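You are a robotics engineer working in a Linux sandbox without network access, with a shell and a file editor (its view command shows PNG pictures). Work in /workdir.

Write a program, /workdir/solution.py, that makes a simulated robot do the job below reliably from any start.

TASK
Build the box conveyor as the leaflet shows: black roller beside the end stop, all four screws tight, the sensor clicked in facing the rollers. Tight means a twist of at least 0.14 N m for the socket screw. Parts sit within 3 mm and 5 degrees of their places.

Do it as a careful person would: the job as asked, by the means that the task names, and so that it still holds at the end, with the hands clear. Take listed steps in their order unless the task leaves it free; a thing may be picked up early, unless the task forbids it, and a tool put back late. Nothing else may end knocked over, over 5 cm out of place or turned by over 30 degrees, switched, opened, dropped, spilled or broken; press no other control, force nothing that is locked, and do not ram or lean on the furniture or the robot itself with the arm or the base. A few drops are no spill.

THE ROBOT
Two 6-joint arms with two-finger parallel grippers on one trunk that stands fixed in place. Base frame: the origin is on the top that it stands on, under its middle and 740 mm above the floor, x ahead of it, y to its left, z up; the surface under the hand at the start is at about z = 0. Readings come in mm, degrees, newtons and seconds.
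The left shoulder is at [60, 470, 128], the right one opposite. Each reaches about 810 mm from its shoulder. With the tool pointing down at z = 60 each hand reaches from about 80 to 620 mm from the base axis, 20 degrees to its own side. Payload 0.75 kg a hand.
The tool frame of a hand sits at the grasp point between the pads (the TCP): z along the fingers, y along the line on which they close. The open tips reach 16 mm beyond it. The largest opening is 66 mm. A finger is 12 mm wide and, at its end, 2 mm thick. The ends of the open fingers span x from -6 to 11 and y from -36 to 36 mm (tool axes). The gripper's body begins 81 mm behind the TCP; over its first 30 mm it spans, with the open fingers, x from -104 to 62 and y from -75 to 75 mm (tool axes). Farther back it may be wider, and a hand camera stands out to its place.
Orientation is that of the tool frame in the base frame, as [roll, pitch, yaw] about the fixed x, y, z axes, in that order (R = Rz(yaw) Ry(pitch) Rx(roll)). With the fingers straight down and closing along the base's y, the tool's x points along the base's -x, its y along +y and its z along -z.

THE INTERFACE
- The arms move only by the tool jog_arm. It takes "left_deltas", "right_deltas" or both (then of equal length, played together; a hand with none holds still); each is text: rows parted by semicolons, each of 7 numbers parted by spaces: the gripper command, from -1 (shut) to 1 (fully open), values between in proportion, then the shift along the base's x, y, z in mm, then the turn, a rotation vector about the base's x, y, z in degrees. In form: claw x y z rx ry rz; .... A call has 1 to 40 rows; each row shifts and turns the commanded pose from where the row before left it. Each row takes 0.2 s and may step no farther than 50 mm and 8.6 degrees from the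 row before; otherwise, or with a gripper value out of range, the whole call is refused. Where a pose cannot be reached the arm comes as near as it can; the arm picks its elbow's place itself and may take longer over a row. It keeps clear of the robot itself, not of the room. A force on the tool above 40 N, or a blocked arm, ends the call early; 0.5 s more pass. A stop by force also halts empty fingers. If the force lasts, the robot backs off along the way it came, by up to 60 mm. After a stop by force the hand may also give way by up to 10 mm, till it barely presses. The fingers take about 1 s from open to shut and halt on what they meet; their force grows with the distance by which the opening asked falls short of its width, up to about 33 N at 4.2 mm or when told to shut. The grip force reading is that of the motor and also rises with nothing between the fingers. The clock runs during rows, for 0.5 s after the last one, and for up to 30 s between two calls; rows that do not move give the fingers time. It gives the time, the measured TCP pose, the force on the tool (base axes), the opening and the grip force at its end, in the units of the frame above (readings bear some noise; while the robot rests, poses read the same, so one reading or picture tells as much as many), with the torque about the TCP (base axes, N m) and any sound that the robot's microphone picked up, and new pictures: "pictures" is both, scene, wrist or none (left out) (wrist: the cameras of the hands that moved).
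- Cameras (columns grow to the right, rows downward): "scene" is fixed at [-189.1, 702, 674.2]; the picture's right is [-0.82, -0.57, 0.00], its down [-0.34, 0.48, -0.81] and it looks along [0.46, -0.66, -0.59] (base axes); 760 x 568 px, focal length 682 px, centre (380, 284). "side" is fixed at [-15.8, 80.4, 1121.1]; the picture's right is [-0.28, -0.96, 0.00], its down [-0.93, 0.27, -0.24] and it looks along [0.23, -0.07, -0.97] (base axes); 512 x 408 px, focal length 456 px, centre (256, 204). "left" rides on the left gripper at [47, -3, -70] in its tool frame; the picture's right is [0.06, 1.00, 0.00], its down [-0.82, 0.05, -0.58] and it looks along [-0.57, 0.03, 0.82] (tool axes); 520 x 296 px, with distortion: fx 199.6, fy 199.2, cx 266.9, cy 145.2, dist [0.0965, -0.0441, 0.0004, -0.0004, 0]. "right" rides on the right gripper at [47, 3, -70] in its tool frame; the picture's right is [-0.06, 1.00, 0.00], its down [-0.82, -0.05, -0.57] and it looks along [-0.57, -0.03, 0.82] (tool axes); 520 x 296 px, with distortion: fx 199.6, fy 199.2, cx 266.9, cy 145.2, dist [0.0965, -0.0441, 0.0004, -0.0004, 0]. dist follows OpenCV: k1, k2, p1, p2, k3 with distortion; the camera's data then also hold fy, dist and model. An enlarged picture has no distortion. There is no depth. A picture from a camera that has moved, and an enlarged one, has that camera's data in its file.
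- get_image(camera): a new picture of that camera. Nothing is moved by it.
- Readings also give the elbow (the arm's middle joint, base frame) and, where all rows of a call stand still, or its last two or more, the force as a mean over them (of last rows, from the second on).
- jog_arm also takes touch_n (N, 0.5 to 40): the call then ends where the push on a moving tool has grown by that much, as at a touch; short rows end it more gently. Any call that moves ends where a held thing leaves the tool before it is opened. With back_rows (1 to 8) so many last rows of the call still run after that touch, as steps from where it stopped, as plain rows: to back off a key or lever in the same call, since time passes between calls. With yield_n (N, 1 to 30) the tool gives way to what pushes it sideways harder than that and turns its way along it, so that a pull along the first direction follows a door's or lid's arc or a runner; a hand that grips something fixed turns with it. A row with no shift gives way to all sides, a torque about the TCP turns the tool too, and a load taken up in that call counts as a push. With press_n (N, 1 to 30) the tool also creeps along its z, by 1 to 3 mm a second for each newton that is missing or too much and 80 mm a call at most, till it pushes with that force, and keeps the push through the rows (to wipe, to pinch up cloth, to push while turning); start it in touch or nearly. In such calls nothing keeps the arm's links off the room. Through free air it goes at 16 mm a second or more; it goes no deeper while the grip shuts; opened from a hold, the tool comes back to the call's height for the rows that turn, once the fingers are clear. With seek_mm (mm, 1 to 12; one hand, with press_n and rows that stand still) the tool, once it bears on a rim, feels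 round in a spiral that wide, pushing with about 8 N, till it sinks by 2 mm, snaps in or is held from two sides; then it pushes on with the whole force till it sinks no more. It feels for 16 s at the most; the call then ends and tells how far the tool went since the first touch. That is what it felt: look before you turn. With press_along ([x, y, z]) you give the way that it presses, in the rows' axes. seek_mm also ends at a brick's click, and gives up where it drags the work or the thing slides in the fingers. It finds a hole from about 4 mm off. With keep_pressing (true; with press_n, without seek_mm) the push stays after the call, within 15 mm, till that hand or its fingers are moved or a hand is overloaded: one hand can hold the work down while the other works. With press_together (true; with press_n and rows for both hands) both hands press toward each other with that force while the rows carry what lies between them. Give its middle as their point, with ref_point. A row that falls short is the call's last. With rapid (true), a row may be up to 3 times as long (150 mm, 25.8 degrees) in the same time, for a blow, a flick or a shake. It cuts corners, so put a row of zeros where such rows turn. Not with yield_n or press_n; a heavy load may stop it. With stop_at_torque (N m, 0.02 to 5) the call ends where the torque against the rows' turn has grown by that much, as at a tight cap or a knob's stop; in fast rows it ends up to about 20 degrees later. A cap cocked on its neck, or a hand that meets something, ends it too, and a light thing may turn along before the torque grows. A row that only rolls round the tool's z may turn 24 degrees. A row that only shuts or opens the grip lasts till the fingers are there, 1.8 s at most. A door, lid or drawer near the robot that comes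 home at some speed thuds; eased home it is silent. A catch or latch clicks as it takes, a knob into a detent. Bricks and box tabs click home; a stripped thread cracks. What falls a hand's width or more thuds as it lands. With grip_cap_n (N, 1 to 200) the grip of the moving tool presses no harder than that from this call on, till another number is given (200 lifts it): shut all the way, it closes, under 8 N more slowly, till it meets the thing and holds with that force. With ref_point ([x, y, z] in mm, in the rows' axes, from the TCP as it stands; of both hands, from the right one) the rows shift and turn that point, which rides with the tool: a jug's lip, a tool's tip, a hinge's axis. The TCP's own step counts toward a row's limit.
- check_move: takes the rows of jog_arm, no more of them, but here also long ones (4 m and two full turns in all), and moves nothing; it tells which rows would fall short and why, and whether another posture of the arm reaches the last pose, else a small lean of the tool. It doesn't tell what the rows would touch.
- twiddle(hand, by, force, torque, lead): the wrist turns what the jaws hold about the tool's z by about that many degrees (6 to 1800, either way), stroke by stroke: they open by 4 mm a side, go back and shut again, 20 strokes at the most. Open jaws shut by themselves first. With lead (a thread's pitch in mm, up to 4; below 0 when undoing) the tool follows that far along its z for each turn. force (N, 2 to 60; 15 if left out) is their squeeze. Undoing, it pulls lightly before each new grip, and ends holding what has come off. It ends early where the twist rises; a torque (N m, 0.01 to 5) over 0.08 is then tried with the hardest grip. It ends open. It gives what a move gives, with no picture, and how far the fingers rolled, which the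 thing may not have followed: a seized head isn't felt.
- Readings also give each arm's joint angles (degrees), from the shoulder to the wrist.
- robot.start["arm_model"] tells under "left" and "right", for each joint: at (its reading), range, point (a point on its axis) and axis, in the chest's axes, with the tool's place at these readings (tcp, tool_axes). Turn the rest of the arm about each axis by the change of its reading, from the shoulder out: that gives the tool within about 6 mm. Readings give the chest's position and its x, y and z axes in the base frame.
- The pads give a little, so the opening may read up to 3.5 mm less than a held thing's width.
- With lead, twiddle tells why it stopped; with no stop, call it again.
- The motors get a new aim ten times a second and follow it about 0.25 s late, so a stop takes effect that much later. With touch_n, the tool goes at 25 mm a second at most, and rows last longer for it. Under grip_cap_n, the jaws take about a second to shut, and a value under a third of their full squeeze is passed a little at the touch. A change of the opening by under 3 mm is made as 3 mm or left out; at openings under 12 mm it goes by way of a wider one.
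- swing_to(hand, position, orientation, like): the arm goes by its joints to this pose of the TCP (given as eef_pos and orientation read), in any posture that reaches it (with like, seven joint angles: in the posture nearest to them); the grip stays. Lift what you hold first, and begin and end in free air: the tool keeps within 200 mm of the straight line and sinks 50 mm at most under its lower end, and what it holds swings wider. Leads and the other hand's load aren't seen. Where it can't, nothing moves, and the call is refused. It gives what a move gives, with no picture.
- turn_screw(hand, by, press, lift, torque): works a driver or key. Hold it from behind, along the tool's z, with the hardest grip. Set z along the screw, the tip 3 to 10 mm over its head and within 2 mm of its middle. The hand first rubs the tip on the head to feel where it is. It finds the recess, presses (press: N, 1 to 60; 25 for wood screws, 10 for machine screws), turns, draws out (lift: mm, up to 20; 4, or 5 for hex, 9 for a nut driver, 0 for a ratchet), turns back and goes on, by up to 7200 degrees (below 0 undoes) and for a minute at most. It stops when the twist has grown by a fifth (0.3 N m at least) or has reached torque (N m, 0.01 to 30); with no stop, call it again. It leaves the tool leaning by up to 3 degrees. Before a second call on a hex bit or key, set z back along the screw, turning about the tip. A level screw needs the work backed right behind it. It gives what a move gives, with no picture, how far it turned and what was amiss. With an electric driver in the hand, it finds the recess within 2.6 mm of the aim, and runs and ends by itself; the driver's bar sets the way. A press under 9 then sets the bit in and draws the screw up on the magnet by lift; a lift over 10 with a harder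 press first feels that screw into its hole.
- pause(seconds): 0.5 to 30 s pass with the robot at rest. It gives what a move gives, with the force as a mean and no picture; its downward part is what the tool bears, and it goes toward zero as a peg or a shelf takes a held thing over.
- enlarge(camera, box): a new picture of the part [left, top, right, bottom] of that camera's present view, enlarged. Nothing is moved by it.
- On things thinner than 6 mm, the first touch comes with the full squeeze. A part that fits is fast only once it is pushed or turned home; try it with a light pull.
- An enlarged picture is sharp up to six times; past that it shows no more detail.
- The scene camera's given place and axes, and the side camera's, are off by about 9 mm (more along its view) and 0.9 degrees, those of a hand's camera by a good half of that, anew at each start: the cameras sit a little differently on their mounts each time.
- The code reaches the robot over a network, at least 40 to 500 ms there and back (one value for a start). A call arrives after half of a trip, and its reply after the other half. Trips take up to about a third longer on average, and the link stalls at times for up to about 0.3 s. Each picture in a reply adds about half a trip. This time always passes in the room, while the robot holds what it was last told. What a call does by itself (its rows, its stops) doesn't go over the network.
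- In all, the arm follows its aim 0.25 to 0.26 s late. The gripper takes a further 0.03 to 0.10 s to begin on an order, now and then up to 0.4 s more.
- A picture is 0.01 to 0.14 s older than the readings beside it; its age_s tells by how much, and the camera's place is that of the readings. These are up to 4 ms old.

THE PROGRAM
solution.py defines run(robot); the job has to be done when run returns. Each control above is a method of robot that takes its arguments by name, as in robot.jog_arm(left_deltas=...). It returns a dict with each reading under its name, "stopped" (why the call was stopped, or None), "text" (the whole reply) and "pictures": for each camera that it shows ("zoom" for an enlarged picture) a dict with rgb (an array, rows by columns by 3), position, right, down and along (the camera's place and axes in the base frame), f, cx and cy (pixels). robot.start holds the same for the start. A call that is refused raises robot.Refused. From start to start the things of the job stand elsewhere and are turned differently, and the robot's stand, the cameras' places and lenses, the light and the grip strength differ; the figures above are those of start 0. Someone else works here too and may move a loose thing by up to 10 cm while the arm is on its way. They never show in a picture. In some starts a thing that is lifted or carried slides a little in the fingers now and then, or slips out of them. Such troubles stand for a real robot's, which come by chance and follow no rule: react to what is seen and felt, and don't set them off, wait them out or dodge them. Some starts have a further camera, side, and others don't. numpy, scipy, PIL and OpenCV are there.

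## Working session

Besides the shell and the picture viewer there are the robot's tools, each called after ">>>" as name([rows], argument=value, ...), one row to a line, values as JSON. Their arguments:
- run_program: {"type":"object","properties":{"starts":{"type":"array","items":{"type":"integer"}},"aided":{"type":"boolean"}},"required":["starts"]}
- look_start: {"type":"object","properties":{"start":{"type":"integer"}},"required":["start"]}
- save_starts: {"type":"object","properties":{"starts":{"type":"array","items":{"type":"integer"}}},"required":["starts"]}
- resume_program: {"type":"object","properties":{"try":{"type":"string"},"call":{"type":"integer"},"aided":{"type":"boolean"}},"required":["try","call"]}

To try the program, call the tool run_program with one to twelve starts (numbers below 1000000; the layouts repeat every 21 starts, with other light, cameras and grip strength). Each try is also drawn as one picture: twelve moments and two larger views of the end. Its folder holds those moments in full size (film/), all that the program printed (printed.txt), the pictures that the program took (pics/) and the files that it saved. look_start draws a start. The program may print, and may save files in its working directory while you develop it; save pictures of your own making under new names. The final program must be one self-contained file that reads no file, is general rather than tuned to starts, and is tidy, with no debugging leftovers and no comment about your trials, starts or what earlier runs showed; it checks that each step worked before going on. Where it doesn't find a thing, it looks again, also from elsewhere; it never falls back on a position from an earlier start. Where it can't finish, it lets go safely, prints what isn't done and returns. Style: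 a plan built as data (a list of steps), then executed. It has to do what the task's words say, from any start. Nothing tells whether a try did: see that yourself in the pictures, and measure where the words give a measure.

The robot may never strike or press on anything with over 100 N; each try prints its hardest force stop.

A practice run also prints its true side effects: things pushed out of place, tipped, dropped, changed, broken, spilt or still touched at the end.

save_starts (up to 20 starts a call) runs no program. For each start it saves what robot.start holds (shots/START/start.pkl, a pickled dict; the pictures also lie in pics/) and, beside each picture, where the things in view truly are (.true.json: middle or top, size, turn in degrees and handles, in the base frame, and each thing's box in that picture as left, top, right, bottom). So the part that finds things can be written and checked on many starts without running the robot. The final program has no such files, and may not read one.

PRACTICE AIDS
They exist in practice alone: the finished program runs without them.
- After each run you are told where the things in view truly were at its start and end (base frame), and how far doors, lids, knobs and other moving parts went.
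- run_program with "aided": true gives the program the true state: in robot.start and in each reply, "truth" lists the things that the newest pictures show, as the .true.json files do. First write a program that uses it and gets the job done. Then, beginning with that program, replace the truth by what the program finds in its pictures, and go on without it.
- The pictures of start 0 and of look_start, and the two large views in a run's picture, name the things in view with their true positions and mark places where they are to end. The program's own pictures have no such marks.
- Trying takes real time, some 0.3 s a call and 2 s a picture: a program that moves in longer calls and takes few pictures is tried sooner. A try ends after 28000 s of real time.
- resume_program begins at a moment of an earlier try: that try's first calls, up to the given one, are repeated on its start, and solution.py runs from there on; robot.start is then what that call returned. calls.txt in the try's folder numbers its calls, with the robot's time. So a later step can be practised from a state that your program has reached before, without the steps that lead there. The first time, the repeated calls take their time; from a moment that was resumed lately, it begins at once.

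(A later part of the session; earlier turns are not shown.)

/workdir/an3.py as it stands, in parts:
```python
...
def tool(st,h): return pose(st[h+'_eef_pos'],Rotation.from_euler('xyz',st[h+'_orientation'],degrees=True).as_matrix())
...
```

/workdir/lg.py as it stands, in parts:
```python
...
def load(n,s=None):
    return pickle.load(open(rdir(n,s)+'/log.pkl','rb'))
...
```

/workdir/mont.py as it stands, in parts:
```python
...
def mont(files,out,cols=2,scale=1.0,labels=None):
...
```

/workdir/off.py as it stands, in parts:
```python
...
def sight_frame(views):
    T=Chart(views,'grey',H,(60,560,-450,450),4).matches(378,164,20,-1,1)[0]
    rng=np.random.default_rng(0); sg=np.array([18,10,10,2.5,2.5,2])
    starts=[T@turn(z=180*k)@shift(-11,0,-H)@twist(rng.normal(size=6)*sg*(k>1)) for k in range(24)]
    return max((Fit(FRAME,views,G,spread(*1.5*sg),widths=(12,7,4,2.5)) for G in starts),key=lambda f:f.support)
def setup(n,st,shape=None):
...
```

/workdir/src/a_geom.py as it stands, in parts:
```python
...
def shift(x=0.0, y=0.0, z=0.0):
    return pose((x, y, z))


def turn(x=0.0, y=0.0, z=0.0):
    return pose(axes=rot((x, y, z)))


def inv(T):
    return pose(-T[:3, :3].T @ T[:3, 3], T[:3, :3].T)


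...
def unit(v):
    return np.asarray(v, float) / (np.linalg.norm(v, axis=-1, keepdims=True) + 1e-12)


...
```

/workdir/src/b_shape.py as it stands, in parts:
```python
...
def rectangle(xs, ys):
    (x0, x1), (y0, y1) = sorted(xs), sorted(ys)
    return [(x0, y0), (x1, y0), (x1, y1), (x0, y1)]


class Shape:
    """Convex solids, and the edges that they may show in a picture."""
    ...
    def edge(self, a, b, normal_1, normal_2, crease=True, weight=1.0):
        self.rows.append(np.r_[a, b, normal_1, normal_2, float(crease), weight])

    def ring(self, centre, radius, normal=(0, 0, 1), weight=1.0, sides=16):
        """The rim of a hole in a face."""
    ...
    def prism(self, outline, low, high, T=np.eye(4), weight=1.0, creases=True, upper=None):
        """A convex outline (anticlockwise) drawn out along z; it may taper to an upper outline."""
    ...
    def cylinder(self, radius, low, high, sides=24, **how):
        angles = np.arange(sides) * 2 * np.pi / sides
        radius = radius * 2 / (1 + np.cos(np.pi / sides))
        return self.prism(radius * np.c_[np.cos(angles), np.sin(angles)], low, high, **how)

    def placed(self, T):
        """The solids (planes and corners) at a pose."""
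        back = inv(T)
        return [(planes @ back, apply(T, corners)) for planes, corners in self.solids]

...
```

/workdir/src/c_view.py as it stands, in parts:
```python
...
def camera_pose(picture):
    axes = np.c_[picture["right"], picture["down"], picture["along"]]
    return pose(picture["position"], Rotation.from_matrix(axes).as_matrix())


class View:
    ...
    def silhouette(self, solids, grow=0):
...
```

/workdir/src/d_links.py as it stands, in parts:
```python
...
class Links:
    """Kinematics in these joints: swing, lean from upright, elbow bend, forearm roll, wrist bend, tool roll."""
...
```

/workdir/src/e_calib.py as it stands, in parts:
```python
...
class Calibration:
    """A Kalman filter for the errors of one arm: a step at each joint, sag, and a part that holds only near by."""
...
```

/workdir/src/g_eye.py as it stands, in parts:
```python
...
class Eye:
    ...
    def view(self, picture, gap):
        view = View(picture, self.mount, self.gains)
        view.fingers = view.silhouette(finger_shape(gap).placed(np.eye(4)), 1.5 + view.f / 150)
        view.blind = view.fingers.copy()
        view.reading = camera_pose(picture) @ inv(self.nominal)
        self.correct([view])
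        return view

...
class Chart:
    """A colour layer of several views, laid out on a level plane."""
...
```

View /workdir/v/a.png

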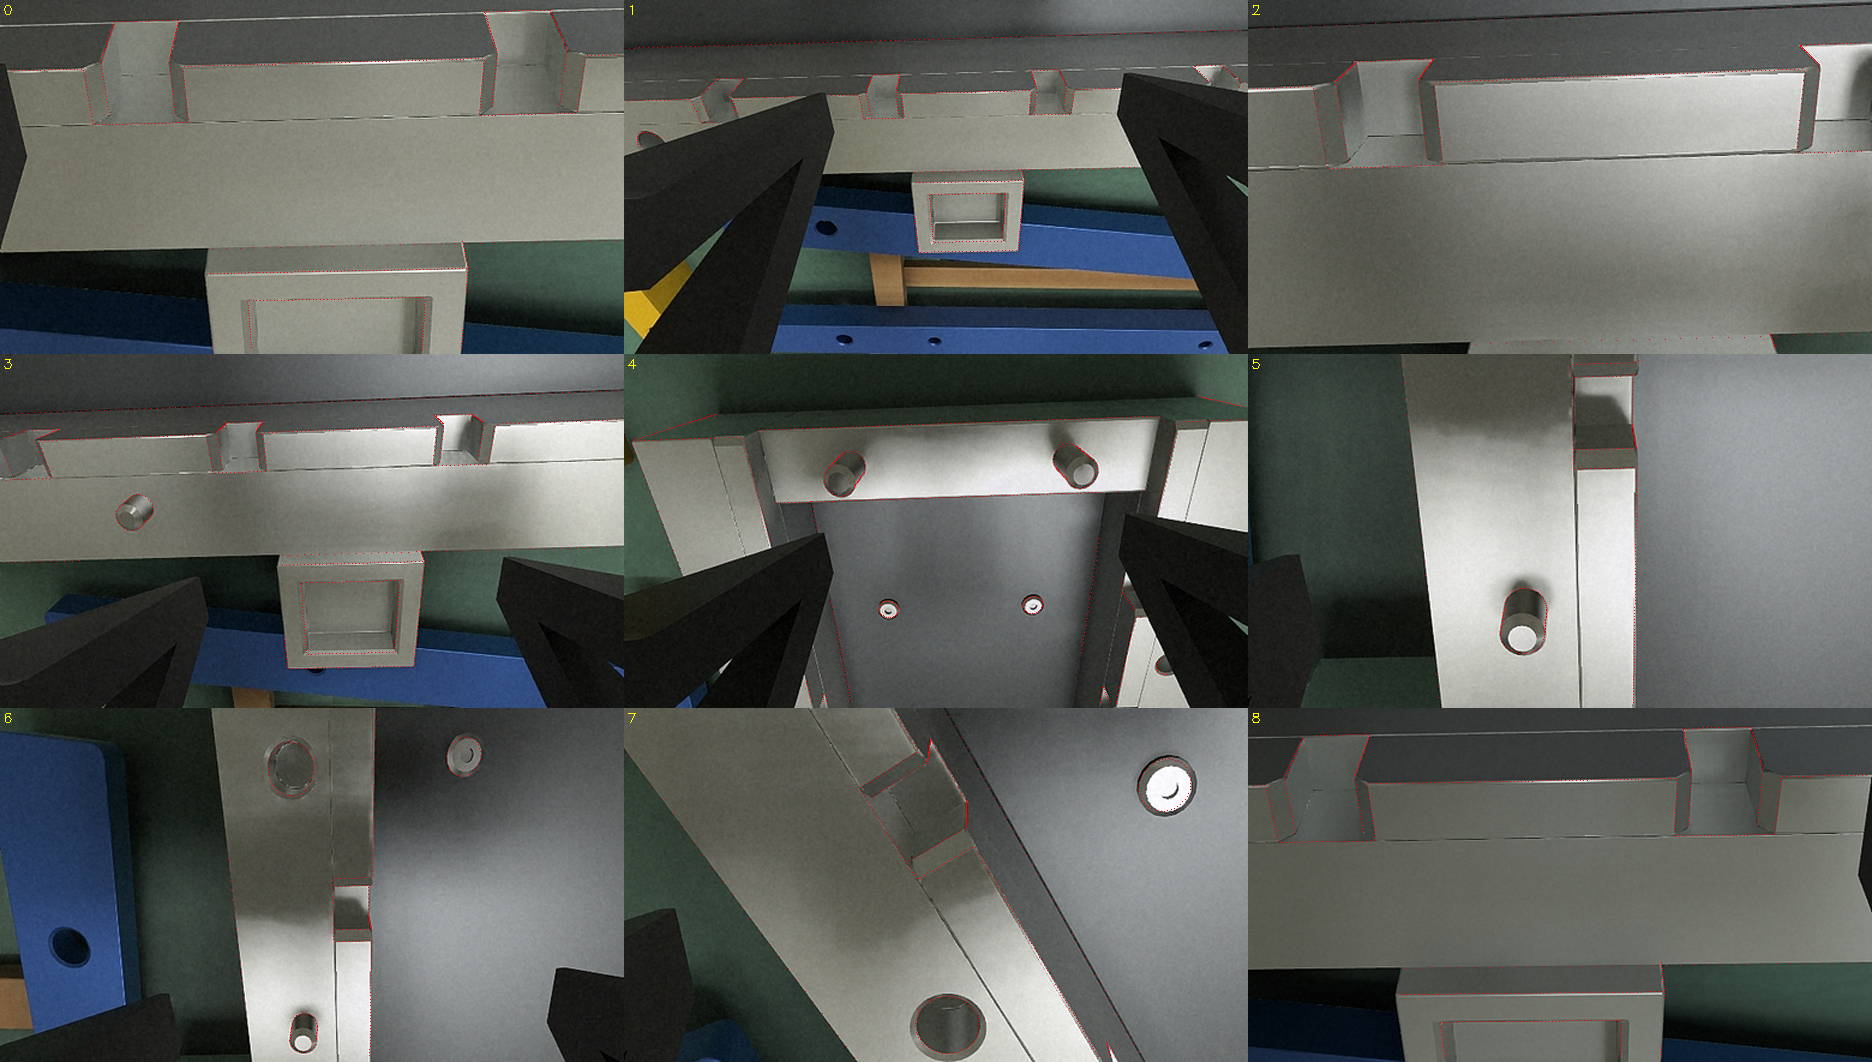

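```bash
cd /workdir && cp src/f_parts.py fr1.py && cat > src/f_parts.py <<'EOF'
# ---------------------------------------------------------------- the kit
# The frame's x runs towards the end stop, its y towards the sensor socket; its origin lies between the four screws.

WALL_TOP, END_WALL_TOP, SOCKET_TOP, FLOOR = 50.0, 39.8, 55.8, 5.8
SLOTS = np.arange(-150.0, 151.0, 50.0)
RAIL_LINE, SCREW_AT, PIN_AT = 68.9, 125.0, 75.0
SOCKET, END_WALL = (25.0, 98.0), 190.1
X, Y, Z = np.eye(3)
ALONG_X = turn(y=90)


def frame_wall(shape, side):
    """One of the two long walls: notches for the axles, pins and screw holes for a rail."""
    inner, back, outer = side * np.array([53.9, 61.85, 82.05])
    first, last, top, low, bevel = -177.8, 199.9, WALL_TOP, WALL_TOP - 14, WALL_TOP - 2
    shape.box((first, last), (inner, outer), (0, low), weight=0).box((first, last), (back, outer), (0, top), weight=0)
    shape.edge((first, outer, top), (last, outer, top), Z, side * Y)
    shape.edge((first, outer, 0), (last, outer, 0), -Z, side * Y, weight=0.2)
    shape.edge((first, inner, FLOOR), (180.2, inner, FLOOR), Z, -side * Y, weight=0.2)
    shape.edge((first, inner, FLOOR), (first, inner, top), -X, -side * Y, weight=0.5)
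    for x, normal in ((first, -X), (last, X)):
        shape.edge((x, outer, top), (x, inner, top), Z, normal)
        shape.edge((x, outer, 0), (x, outer, top), normal, side * Y, weight=0.5)
    for a, b in zip(np.r_[first, SLOTS + 6.2], np.r_[SLOTS - 6.2, last]):
        shape.box((a, b), (inner, back), (0, top), weight=0)
        shape.box((max(a - 1.8, first), min(b + 1.8, last)), (inner, back), (0, bevel), weight=0)
        shape.edge((a, inner, top), (b, inner, top), Z, -side * Y)
    for x in SLOTS:
        for k in (1, -1):
            slope = unit((-k, 0, 1))
            shape.edge((x + k * 6.2, inner, top), (x + k * 6.2, back, top), Z, slope)
            shape.edge((x + k * 4.4, inner, bevel), (x + k * 4.4, back, bevel), slope, -k * X)
            shape.edge((x + k * 4.4, inner, bevel), (x + k * 4.4, inner, low), -side * Y, -k * X)
        shape.edge((x - 4.4, inner, low), (x + 4.4, inner, low), Z, -side * Y)
        shape.edge((x - 6.2, back, top), (x + 6.2, back, top), Z, -side * Y)
    for k in (1, -1):
        shape.ring((k * SCREW_AT, side * RAIL_LINE, top), 4.2).ring((k * SCREW_AT, side * 30, 7.5), 4, weight=0.5)
        shape.cylinder(2.85, top, top + 8.3, 12, T=shift(k * PIN_AT, side * RAIL_LINE), creases=False)


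def frame_shape():
    shape = Shape()
    for side in (1, -1):
        frame_wall(shape, side)
        shape.cylinder(3.75, END_WALL_TOP, END_WALL_TOP + 17, 12, T=shift(END_WALL, side * 30), creases=False)
        x = END_WALL + side * 9.85
        shape.edge((x, -53.9, END_WALL_TOP), (x, 53.9, END_WALL_TOP), Z, side * X)
    shape.box((180.25, 199.9), (-53.9, 53.9), (0, END_WALL_TOP), weight=0).box((-177.8, 199.9), (-54, 54), (0, FLOOR), weight=0)
    shape.edge((-177.8, -53.9, FLOOR), (-177.8, 53.9, FLOOR), Z, -X, weight=0.5)
    shape.box((-18, 18), (-15.9, 15.9), (WALL_TOP - 14, SOCKET_TOP), T=shift(*SOCKET))
    mouth = np.c_[np.add(rectangle((-12.4, 12.4), (-10.9, 10.9)), SOCKET), np.full(4, SOCKET_TOP)]
    for a, b in zip(mouth, np.roll(mouth, -1, 0)):
        shape.edge(a, b, Z, Z)
    return shape


def finger_shape(gap):
    shape = Shape()
    for side in (1, -1):
        base, root, tip = (side * (gap / 2 + np.array(ys)) for ys in ((3.5, 25), (3.4, 18.6), (0.35, 2.0)))
        shape.prism(rectangle((-16, 18.1), root), -31, 16, upper=rectangle((-2.6, 7.5), tip), creases=False)
        shape.prism(rectangle((-27, 29), base), -48, -31, upper=rectangle((-18, 20), root), weight=0)
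        shape.box((-27, 29), base, (-80, -48), weight=0)
    return shape


def roller_shape(P=dict(R=13.5, L=50, A=4, E=61)):
    shape = Shape().cylinder(P["R"], -P["L"], P["L"], T=ALONG_X)
    for k in (1, -1):
        shape.cylinder(P["A"], *sorted((k * P["L"], k * P["E"])), 12, T=ALONG_X)
    return shape


def rail_shape(P=dict(L=170, W=13, H=7, C=3, R1=3.4, R2=4.5)):
    shape = Shape().box((-P["L"], P["L"]), (-P["W"], P["W"]), (-P["H"], P["H"]), P["C"])
    for k in (1, -1):
        shape.ring((k * PIN_AT, 0, P["H"]), P["R1"]).ring((k * SCREW_AT, 0, P["H"]), P["R2"])
    return shape


def end_stop_shape(P=dict(L=50, W=10, H=16, C=3, R=4.4)):
    shape = Shape().box((-P["L"], P["L"]), (-P["W"], P["W"]), (-P["H"], P["H"]), P["C"])
    return shape.ring((30, 0, P["H"]), P["R"]).ring((-30, 0, P["H"]), P["R"])


def screw_shape(P=dict(R=6.5, A=3.85, T=14, N=6, E=13.2)):
    return Shape().cylinder(P["R"], P["N"], P["T"], 16, creases=False).cylinder(P["A"], -P["E"], P["N"], 12, creases=False)


def sensor_shape(P=dict(W=12, D=10, H=20)):
    """Upright, with the lens near the top of the face that looks along -y."""
    return Shape().box((-P["W"], P["W"]), (-P["D"], P["D"]), (-P["H"], P["H"]))


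def rest_shape(length, P=dict(W=68, B=6, I=53, O=63, T=27, E=0)):
    shape = Shape().box((-length / 2, length / 2), (-P["W"], P["W"]), (0, P["B"]))
    for k in (1, -1):
        shape.box((-length / 2 + P["E"], length / 2 - P["E"]), (k * P["I"], k * P["O"]), (P["B"], P["T"]), weight=0.5)
    return shape


def holder_shape(P=dict(L=97.5, W=34, B=6, V=18, T=22, A=-97.5, C=65, D=42, U=18, E=97.5)):
    shape = Shape().box((-P["L"], P["L"]), (-P["W"], P["W"]), (0, P["B"])).box((P["A"], P["C"]), (-P["V"], P["V"]), (P["B"], P["T"]))
    return shape.box((P["C"], P["E"]), (-P["U"], P["U"]), (P["B"], P["D"]))


FRAME = frame_shape()
FRAME_BLOCKS = (Shape().box((-178, 200), (54, 82), (0, WALL_TOP)).box((-178, 200), (-54, -82), (0, WALL_TOP))
                .box((180, 200), (-54, 54), (0, END_WALL_TOP)).box((-18, 18), (-16, 16), (WALL_TOP - 14, SOCKET_TOP), T=shift(*SOCKET)))
EOF
sed -i 's/^FRAME=frame_shape(FP); H=FP.*/H=WALL_TOP/; s/key=lambda f:f.support)$/key=lambda f:f.support-.6*f.count)/' off.py
cat >> off.py <<'EOF'
def quick(n,st):
    """views of a logged run with the stored calibration"""
    F,C=pickle.load(open('cal%d.pkl'%n,'rb'))[st]; L=load(n,st); V={}
    for h in('left','right'):
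        K=Links(L[0]['arm_model'][h],np.array(L[0]['chest position']))
        eye=Eye(Calibration(K),inv(tool(L[0],h))@camera_pose(L[0]['pictures'][h]))
        eye.mount,eye.gains,eye.calibration.x,eye.calibration.cover=C[h]; eye.calibration.x[40:]=0; V[h]=[]
        for e in L:
            if e.get('cam')==h: v=eye.view(e['pictures']['zoom'],e['state'][h+'_finger_gap']); v.e=e; v.eye=eye; V[h].append(v)
    return L,V,F
EOF
python3 off.py | cut -c1-100 | grep -E "^1[57]"
cat > t.py <<'EOF'
from off import *
ims=[]
for st in (0,7,11,17):
    L,V,F=quick(8,st); vs=[v for h in V for v in V[h] if v.e['tag'] in('first','survey','fing')]
    for v in vs: v.blind|=v.silhouette(FRAME_BLOCKS.placed(F),2)
    box=(0,750,-720,680); im=0
    for name,c in dict(table=(0,110,0),grey=(220,220,220),black=(255,0,255),blue=(255,0,0),yellow=(0,255,255),wood=(40,80,120),orange=(0,128,255),red=(0,0,255)).items():
        ch=Chart(vs,name,14,box,1.5); im=im+ch.values[...,None]*c
    ims.append(np.clip(im,0,255).astype(np.uint8)[::-1,::-1])
mont(ims,'v/a.png',2)
EOF
python3 t.py
```

```text
15 left fing 0.85 [308.25  -7.4    0.33   1.7    1.37 -88.61] 0.88 0.86 | 0.84 0.83 0.85 0.82 0.87 0
15 right fing 0.83 [305.42 -17.28   1.74   0.98  -2.32 -90.2 ] 0.89 0.87 | 0.86 0.81 0.85 0.87 0.85 
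17 left fing 0.88 [304.64 -29.62 -24.12  -6.57  -2.31 -93.29] 0.76 0.86 | 0.82 0.80 0.82 0.81 0.84 0
17 right fing 0.83 [311.85   0.43   3.46   3.25  -1.44 -92.09] 0.89 0.87 | 0.85 0.87 0.86 0.85 0.87 
```

View /workdir/v/a.png

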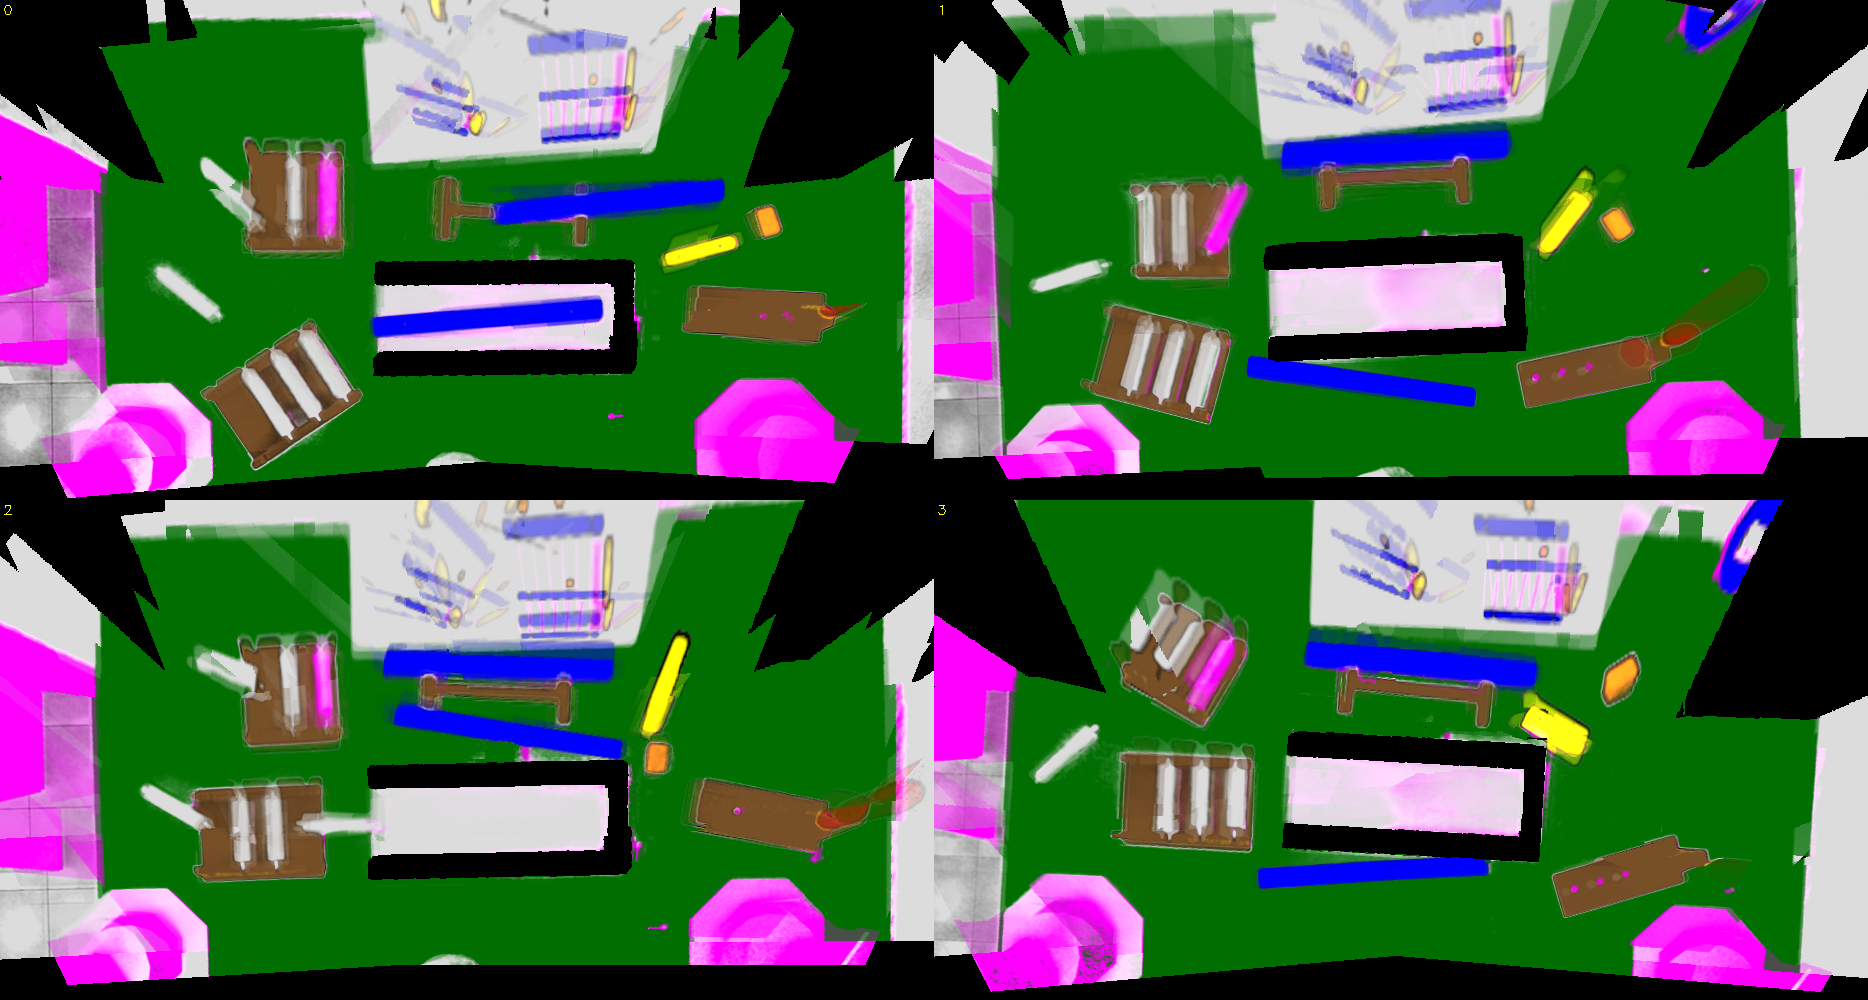

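```bash
cd /workdir && ls && cat head.py src/a_geom.py src/b_shape.py
```

```text
an1.py
an2.py
an3.py
an4.py
an5.py
an6.py
an7.py
body.py
bund.pkl
bund.py
cal2.pkl
cal23.pkl
cal44.pkl
cal8.pkl
dev.py
fing.py
fp.pkl
fr0.py
fr1.py
head.py
kin.py
lg.py
mont.py
off.py
pics
plot.py
runs
shots
solution.py
src
start0
t.py
tr.py
v
xlib.py
import cv2
import numpy as np
from scipy.spatial.transform import Rotation

RAD = np.pi / 180
# ---------------------------------------------------------------- poses


def rot(vector):
    """Rotation matrix of a rotation vector in degrees."""
    return cv2.Rodrigues(np.radians(np.asarray(vector, float)))[0]


def rotvec(matrix):
    return Rotation.from_matrix(matrix).as_rotvec(degrees=True)


def pose(place=(0, 0, 0), axes=None):
    T = np.eye(4)
    T[:3, 3] = place
    if axes is not None:
        T[:3, :3] = axes
    return T


def shift(x=0.0, y=0.0, z=0.0):
    return pose((x, y, z))


def turn(x=0.0, y=0.0, z=0.0):
    return pose(axes=rot((x, y, z)))


def inv(T):
    return pose(-T[:3, :3].T @ T[:3, 3], T[:3, :3].T)


def apply(T, points):
    return np.asarray(points, float) @ T[:3, :3].T + T[:3, 3]


def unit(v):
    return np.asarray(v, float) / (np.linalg.norm(v, axis=-1, keepdims=True) + 1e-12)


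def twist(d):
    """The pose of a small step: three shifts in mm, three turns in degrees."""
    return pose(d[:3], rot(d[3:]))


def untwist(T):
    return np.r_[T[:3, 3], rotvec(T[:3, :3])]


def gap_to(T, goal):
    """Shift and turn, in base axes, that take pose T to the goal."""
    return np.r_[goal[:3, 3] - T[:3, 3], rotvec(goal[:3, :3] @ T[:3, :3].T)]


def moved(T, d):
    return pose(T[:3, 3] + d[:3], rot(d[3:]) @ T[:3, :3])


def raised(T, dz):
    return shift(z=dz) @ T


def adjoint(T):
    """Carries a step given in T's own axes over to the axes that T is given in."""
    A = np.zeros((6, 6))
    A[:3, :3] = A[3:, 3:] = T[:3, :3]
    A[:3, 3:] = np.cross(T[:3, 3], T[:3, :3].T).T * RAD
    return A


def heading(v):
    return float(np.degrees(np.arctan2(v[1], v[0])))


def wrap(angle, period=360.0):
    return (angle + period / 2) % period - period / 2


def spread(*sigmas):
    return np.diag(np.square(np.asarray(sigmas, float)))
# ---------------------------------------------------------------- shapes


def rectangle(xs, ys):
    (x0, x1), (y0, y1) = sorted(xs), sorted(ys)
    return [(x0, y0), (x1, y0), (x1, y1), (x0, y1)]


class Shape:
    """Convex solids, and the edges that they may show in a picture."""

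    def __init__(self):
        self.solids = []
        self.rows = []

    def edge(self, a, b, normal_1, normal_2, crease=True, weight=1.0):
        self.rows.append(np.r_[a, b, normal_1, normal_2, float(crease), weight])

    def ring(self, centre, radius, normal=(0, 0, 1), weight=1.0, sides=16):
        """The rim of a hole in a face."""
        n = unit(normal)
        a = unit(np.cross(n, (0.6, 0.8, 0.0) if abs(n[2]) > 0.5 else (0, 0, 1)))
        angles = np.arange(sides + 1) * 2 * np.pi / sides
        rim = centre + radius * 1.013 * (np.outer(np.cos(angles), a) + np.outer(np.sin(angles), np.cross(n, a)))
        for p, q in zip(rim, rim[1:]):
            self.edge(p, q, n, n, weight=weight)
        return self

    def prism(self, outline, low, high, T=np.eye(4), weight=1.0, creases=True, upper=None):
        """A convex outline (anticlockwise) drawn out along z; it may taper to an upper outline."""
        foot, top = (apply(T, np.c_[o, np.full(len(o), z)]) for o, z in ((outline, low), (outline if upper is None else upper, high)))
        normals, up = unit(np.cross(np.roll(foot, -1, 0) - foot, top - foot)), T[:3, 2]
        planes = np.vstack([np.c_[normals, -(normals * foot).sum(1)], np.r_[up, -up @ top[0]], np.r_[-up, up @ foot[0]]])
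        self.solids.append((planes, np.vstack([foot, top])))
        for i in range(len(foot) if weight else 0):
            j = (i + 1) % len(foot)
            self.edge(foot[i], top[i], normals[i - 1], normals[i], creases and normals[i - 1] @ normals[i] < 0.5, weight)
            self.edge(top[i], top[j], up, normals[i], creases, weight)
            self.edge(foot[i], foot[j], -up, normals[i], creases, weight)
        return self

    def box(self, xs, ys, zs, corner=0.0, **how):
        (x0, x1), (y0, y1), c = sorted(xs), sorted(ys), corner
        outline = rectangle(xs, ys)
        if c:
            centres = [(x0 + c, y0 + c), (x1 - c, y0 + c), (x1 - c, y1 - c), (x0 + c, y1 - c)]
            outline = [(x + c * np.cos(a), y + c * np.sin(a)) for k, (x, y) in enumerate(centres)
                       for a in np.radians(180 + 90 * k + np.array([0, 30, 60, 90]))]
        return self.prism(outline, *zs, **how)

    def cylinder(self, radius, low, high, sides=24, **how):
        angles = np.arange(sides) * 2 * np.pi / sides
        radius = radius * 2 / (1 + np.cos(np.pi / sides))
        return self.prism(radius * np.c_[np.cos(angles), np.sin(angles)], low, high, **how)

    def placed(self, T):
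        """The solids (planes and corners) at a pose."""
        back = inv(T)
        return [(planes @ back, apply(T, corners)) for planes, corners in self.solids]

    def outline(self, view, T, spacing):
        """Points on the edges that face the camera: places, directions, weights, outward normals."""
        rows = np.array(self.rows)
        eye = apply(inv(T), view.T[:3, 3])
        sight = unit(eye - (rows[:, 0:3] + rows[:, 3:6]) / 2)
        first, second = (sight * rows[:, 6:9]).sum(1) > 0, (sight * rows[:, 9:12]).sum(1) > 0
        keep = (first != second) | (first & second & (rows[:, 12] > 0))
        rows, rim = rows[keep], (first != second)[keep]
        a, b = rows[:, 0:3], rows[:, 3:6]
        length = np.linalg.norm(b - a, axis=1)
        along = unit(b - a)
        nearest = a + along * np.clip(((eye - a) * along).sum(1), 0, length)[:, None]
        pixels = length * view.f / np.maximum(np.linalg.norm(nearest - eye, axis=1), 30)
        counts = np.clip(np.ceil(pixels / spacing), 1, 200).astype(int)
        index = np.repeat(np.arange(len(rows)), counts)
        part = (np.arange(len(index)) - np.repeat(np.cumsum(counts) - counts, counts) + 0.5) / counts[index]
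        points = a[index] + (b - a)[index] * part[:, None]
        steps = ((b - a) / counts[:, None])[index]
        outward = (rows[:, 6:9] + rows[:, 9:12]) * rim[:, None]
        return points, steps, rows[index, 13], outward[index]


def hidden(eye, points, solids, slack=1.0):
    """Which of the points lie behind one of the solids, seen from the eye."""
    rays = points - eye
    length = np.linalg.norm(rays, axis=1)
    result = np.zeros(len(points), bool)
    for planes, corners in solids:
        middle = corners.mean(0)
        radius = np.linalg.norm(corners - middle, axis=1).max()
        towards = middle - eye
        reach = rays @ towards / length
        near = np.flatnonzero(~result & (towards @ towards - reach ** 2 < radius ** 2) & (reach - radius < length))
        if not len(near):
            continue
        start = planes[:, :3] @ eye + planes[:, 3] + 0.12
        rate = rays[near] @ planes[:, :3].T
        cross = -start / np.where(np.abs(rate) < 1e-9, 1e-9, rate)
        enter = np.where(rate < 0, cross, 0.0).max(1)
        leave = np.where(rate >= 0, cross, 1.0).min(1)
        result[near] = (enter < leave) & (enter < 1 - slack / length[near])
    return result
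```

```bash
cd /workdir && cat src/c_view.py src/d_links.py
```

```text
# ---------------------------------------------------------------- pictures


def disc(radius):
    return cv2.getStructuringElement(cv2.MORPH_ELLIPSE, (2 * int(radius) + 1,) * 2)


def camera_pose(picture):
    axes = np.c_[picture["right"], picture["down"], picture["along"]]
    return pose(picture["position"], Rotation.from_matrix(axes).as_matrix())


class View:
    """A picture without distortion, and the pose of its camera."""

    def __init__(self, picture, T=None, gains=1.0):
        self.rgb = (picture["rgb"] * gains).astype(np.float32)
        self.f = float(picture["f"])
        self.centre = np.array([picture["cx"], picture["cy"]], float) - 0.5
        self.size = np.array(self.rgb.shape[1::-1])
        self.T = camera_pose(picture) if T is None else T
        self.blind = np.zeros(self.rgb.shape[:2], bool)
        self.layers = {}

    def project(self, points):
        p = apply(inv(self.T), points)
        return self.centre + self.f * p[..., :2] / np.maximum(p[..., 2:], 1.0)

    def rays(self, pixels):
        flat = (np.asarray(pixels, float) - self.centre) / self.f
        return np.concatenate([flat, np.ones(flat.shape[:-1] + (1,))], -1) @ self.T[:3, :3].T

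    def on_level(self, pixels, z):
        rays = self.rays(pixels)
        return self.T[:3, 3] + rays * ((z - self.T[2, 3]) / np.minimum(rays[..., 2:], -1e-3))

    def shows(self, pixels, margin=0):
        inside = ((pixels >= margin) & (pixels <= self.size - 1 - margin)).all(-1)
        column, row = np.moveaxis(np.clip(np.round(pixels), 0, self.size - 1).astype(int), -1, 0)
        return inside & ~self.blind[row, column]

    def silhouette(self, solids, grow=0):
        mask = np.zeros(self.blind.shape, np.uint8)
        back = inv(self.T)
        for _, corners in solids:
            depth = apply(back, corners)[:, 2]
            ahead, behind = corners[depth > 8], corners[depth <= 8]
            part = (depth[depth > 8, None] - 8) / (depth[depth > 8, None] - depth[depth <= 8])
            cut = ahead[:, None] + part[..., None] * (behind - ahead[:, None])
            if len(ahead):
                pixels = np.round(self.project(np.vstack([ahead, cut.reshape(-1, 3)])) * 4).astype(np.int32)
                cv2.fillConvexPoly(mask, cv2.convexHull(pixels), 1, shift=2)
        return cv2.dilate(mask, disc(grow)) > 0

    def layer(self, name):
        if name not in self.layers:
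            self.layers[name] = LAYERS[name](self).astype(np.float32)
        return self.layers[name]

    def sample(self, name, pixels):
        p = pixels.astype(np.float32)
        return cv2.remap(self.layer(name), p[..., 0], p[..., 1], cv2.INTER_LINEAR, borderMode=cv2.BORDER_REPLICATE)


def plain_layer(view):
    """Brightness and two colour differences, scaled so that a clear edge is a step of about one."""
    r, g, b = np.moveaxis(np.sqrt(cv2.GaussianBlur(view.rgb, (0, 0), 0.6) + 8), -1, 0)
    return np.dstack([(r + g + b) / 3, 1.2 * (r - g), 0.9 * (b - (r + g) / 2)]) / 1.5


def dark_layer(view):
    return -np.sqrt(np.minimum(cv2.GaussianBlur(view.rgb.mean(2), (0, 0), 0.7), 100) + 4) / 1.1


def hues_layer(view):
    return cv2.cvtColor(cv2.GaussianBlur(view.rgb, (0, 0), 0.8) + 6, cv2.COLOR_RGB2HSV)


def ramp(values, low, high):
    return np.clip((values - low) / (high - low), 0, 1)


def tint(hue, width, paleness):
    """A layer that is 1 where the picture has this hue."""
    def layer(view):
        h, s, _ = np.moveaxis(view.layer("hues"), -1, 0)
        return ramp(np.abs(wrap(h - hue)), 1.3 * width, 0.7 * width) * ramp(s, 0.7 * paleness, 1.3 * paleness)
    return layer


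def grey_layer(view):
    _, s, v = np.moveaxis(view.layer("hues"), -1, 0)
    return ramp(s, 0.3, 0.16) * (1 - view.layer("table")) * ramp(v, 45, 65)


def black_layer(view):
    v = view.layer("hues")[..., 2]
    return ramp(v, 75, 45) * (1 - view.layer("table")) * (1 - view.layer("wood")) * (1 - view.layer("blue"))


LAYERS = {"plain": plain_layer, "dark": dark_layer, "hues": hues_layer, "grey": grey_layer, "black": black_layer,
          "table": tint(145, 45, 0.11), "blue": tint(220, 25, 0.3), "yellow": tint(47, 9, 0.5), "wood": tint(30, 14, 0.3),
          "orange": tint(18, 7, 0.5), "red": tint(0, 9, 0.5)}
TABLE_COLOUR = np.array([89.0, 115.0, 99.0])


def white_balance(pictures):
    """Gains that give the table top its proper green."""
    rgb = np.vstack([cv2.blur(p["rgb"], (3, 3)).reshape(-1, 3) for p in pictures]).astype(float)
    r, g, b = rgb.T
    green = (g > 1.12 * r + 3) & (g > 0.98 * b) & (g > 35)
    return TABLE_COLOUR / np.median(rgb[green], 0) if green.sum() > 500 else np.ones(3)


class Marks:
    """The steps in a picture that lie across the edges of a shape, near where these are expected."""

    def __init__(self, view, shape, T, reach, blockers, layer, spacing=4.0):
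        self.view = view
        points, steps, weights, outward = shape.outline(view, T, spacing)
        world = apply(T, points)
        pixels = view.project(world)
        keep = view.shows(pixels, 3) & (apply(inv(view.T), world)[:, 2] > 15)
        keep[keep] = ~hidden(view.T[:3, 3], world[keep], shape.placed(T) + list(blockers))
        self.points, world, pixels = points[keep], world[keep], pixels[keep]
        along = view.project(world + steps[keep] @ T[:3, :3].T) - pixels
        self.weights = weights[keep] * np.minimum(np.linalg.norm(along, axis=1) / spacing, 1.0)
        along = unit(along)
        self.normals = np.c_[along[:, 1], -along[:, 0]]
        side = ((view.project(world + 0.1 * outward[keep] @ T[:3, :3].T) - pixels) * self.normals).sum(1)
        self.normals[side < 0] *= -1
        self.pixels = pixels
        self.offsets = self.strengths = np.zeros((len(pixels), 1))
        if len(pixels):
            self.search(along, reach, layer, np.abs(side) > 1e-9)

    def search(self, along, reach, layer, rim):
        steps = np.arange(-reach - 2, reach + 3)
        line = self.pixels[:, None] + steps[:, None] * self.normals[:, None]
        values = sum(self.view.sample(layer, line + k * along[:, None]) for k in (-1.3, 0, 1.3)) / 3
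        slope = values[:, :-2] - values[:, 2:]
        if slope.ndim == 3:
            slope = np.linalg.norm(slope, axis=2)
        else:
            slope = np.where(rim[:, None], np.maximum(slope, 0), np.abs(slope))
        left, middle, right = slope[:, :-2], slope[:, 1:-1], slope[:, 2:]
        peak = (middle > left) & (middle >= right) & self.view.shows(line[:, 2:-2], 1)
        offsets = steps[2:-2] + 0.5 * (left - right) / np.minimum(left - 2 * middle + right, -1e-6) * peak
        strengths = peak * middle ** 2 / (middle ** 2 + 0.4 ** 2)
        best = np.argsort(-strengths, axis=1)[:, :5]
        self.offsets, self.strengths = np.take_along_axis(offsets, best, 1), np.take_along_axis(strengths, best, 1)

    def misses(self, T):
        """How far each step lies from its edge, and how a step of the pose moves that edge."""
        C = inv(self.view.T) @ T
        p = apply(C, self.points)
        z = np.maximum(p[:, 2:], 1.0)
        pixels = self.view.centre + self.view.f * p[:, :2] / z
        pull = (np.c_[self.normals, -(self.normals * p[:, :2]).sum(1) / z[:, 0]] * self.view.f / z) @ C[:3, :3]
        now = ((pixels - self.pixels) * self.normals).sum(1)
        return self.offsets - now[:, None], np.c_[pull, np.cross(self.points, pull) * RAD]


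class Fit:
    """The pose of a shape that agrees best with the edges in some pictures and with a guess."""

    def __init__(self, shape, views, guess, cover, blockers=(), layer="plain", widths=(6, 3, 1.5, 0.9), start=None):
        self.T, self.support, self.count = guess if start is None else start, 0.0, 0.0
        prior = np.linalg.inv(cover)
        self.information = np.zeros((6, 6))
        for width in widths:
            marks = [Marks(v, shape, self.T, int(3 * width + 2), blockers, layer) for v in views]
            self.marks = [m for m in marks if len(m.points)]
            for _ in range(6):
                self.information, pull, self.support, self.count = self.equations(width)
                step = np.linalg.solve(self.information + prior, pull - prior @ untwist(inv(guess) @ self.T))
                self.T = self.T @ twist(step)
                if np.abs(step).max() < 0.01:
                    break
        self.cover = np.linalg.inv(self.information + prior)
        self.share = self.support / max(self.count, 1e-6)

    def equations(self, width):
        information, pull, support, count = np.zeros((6, 6)), np.zeros(6), 0.0, 0.0
        for marks in self.marks:
            miss, J = marks.misses(self.T)
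            belief = marks.strengths * np.exp(-0.5 * (miss / width) ** 2)
            total = belief.sum(1)
            weight = marks.weights * total / (total + 0.12)
            mean = (belief * miss).sum(1) / (total + 1e-9)
            trust = weight / (0.8 + 0.6 * width ** 2)
            information += J.T @ (J * trust[:, None])
            pull += J.T @ (trust * mean)
            support += weight.sum()
            count += marks.weights.sum()
        return information, pull, support, count
# ---------------------------------------------------------------- the links of an arm


class Links:
    """Kinematics in these joints: swing, lean from upright, elbow bend, forearm roll, wrist bend, tool roll."""

    def __init__(self, model, chest):
        points = np.array(model["point"], float) + chest
        self.shoulder = points[1]
        self.upper, self.fore = np.linalg.norm(points[3] - points[1]), np.linalg.norm(points[5] - points[3])
        self.hand = np.linalg.norm(model["tcp"] + chest - points[5])
        self.side = np.sign(self.shoulder[1])

    def chain(self, q):
        """The pose of every joint (it turns about its axis in JOINT_AXES), and of the tool."""
        offsets = [self.shoulder, (0, 0, 0), (0, 0, self.upper), (0, 0, self.fore), (0, 0, 0), (0, 0, 0)]
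        T, frames = np.eye(4), []
        for offset, axis, angle in zip(offsets, JOINT_AXES, q):
            T = T @ pose(offset, rot(axis * angle))
            frames.append(T)
        return np.array(frames), T @ shift(z=self.hand)

    def tool(self, q):
        return self.chain(q)[1]

    def jacobian(self, q):
        frames, tool = self.chain(q)
        axes = np.einsum("jab,jb->ja", frames[:, :3, :3], JOINT_AXES)
        return np.vstack([np.cross(axes, tool[:3, 3] - frames[:, :3, 3]).T * RAD, axes.T])

    def joints(self, T):
        """Joint angles for one tool pose or many; the elbow is straight where a pose is too far."""
        x, y, z = np.moveaxis(T[..., :3, 3] - self.hand * T[..., :3, 2] - self.shoulder, -1, 0)
        swing, span = np.arctan2(y, x), np.sqrt(x * x + y * y + z * z)
        bend = np.arccos(np.clip((span ** 2 - self.upper ** 2 - self.fore ** 2) / (2 * self.upper * self.fore), -1, 1))
        lean = np.arctan2(np.hypot(x, y), z) - np.arctan2(self.fore * np.sin(bend), self.upper + self.fore * np.cos(bend))
        c, s, cp, sp = np.cos(swing), np.sin(swing), np.cos(lean + bend), np.sin(lean + bend)
        forearm = np.stack([np.stack(row, -1) for row in ((c * cp, s * cp, -sp), (-s, c, 0 * c), (c * sp, s * sp, cp))], -2)
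        W = forearm @ T[..., :3, :3]
        wrist = [np.arctan2(W[..., 1, 2], W[..., 0, 2]), np.arccos(np.clip(W[..., 2, 2], -1, 1)), np.arctan2(W[..., 2, 1], -W[..., 2, 0])]
        return np.degrees(np.stack([swing, lean, bend] + wrist, -1))

    def elbow(self, q):
        swing, lean = np.radians(q[..., 0]), np.radians(q[..., 1])
        return self.shoulder + self.upper * np.stack([np.cos(swing) * np.sin(lean), np.sin(swing) * np.sin(lean), np.cos(lean)], -1)


JOINT_AXES = np.array([(0, 0, 1), (0, 1, 0), (0, 1, 0), (0, 0, 1), (0, 1, 0), (0, 0, 1)], float)
```

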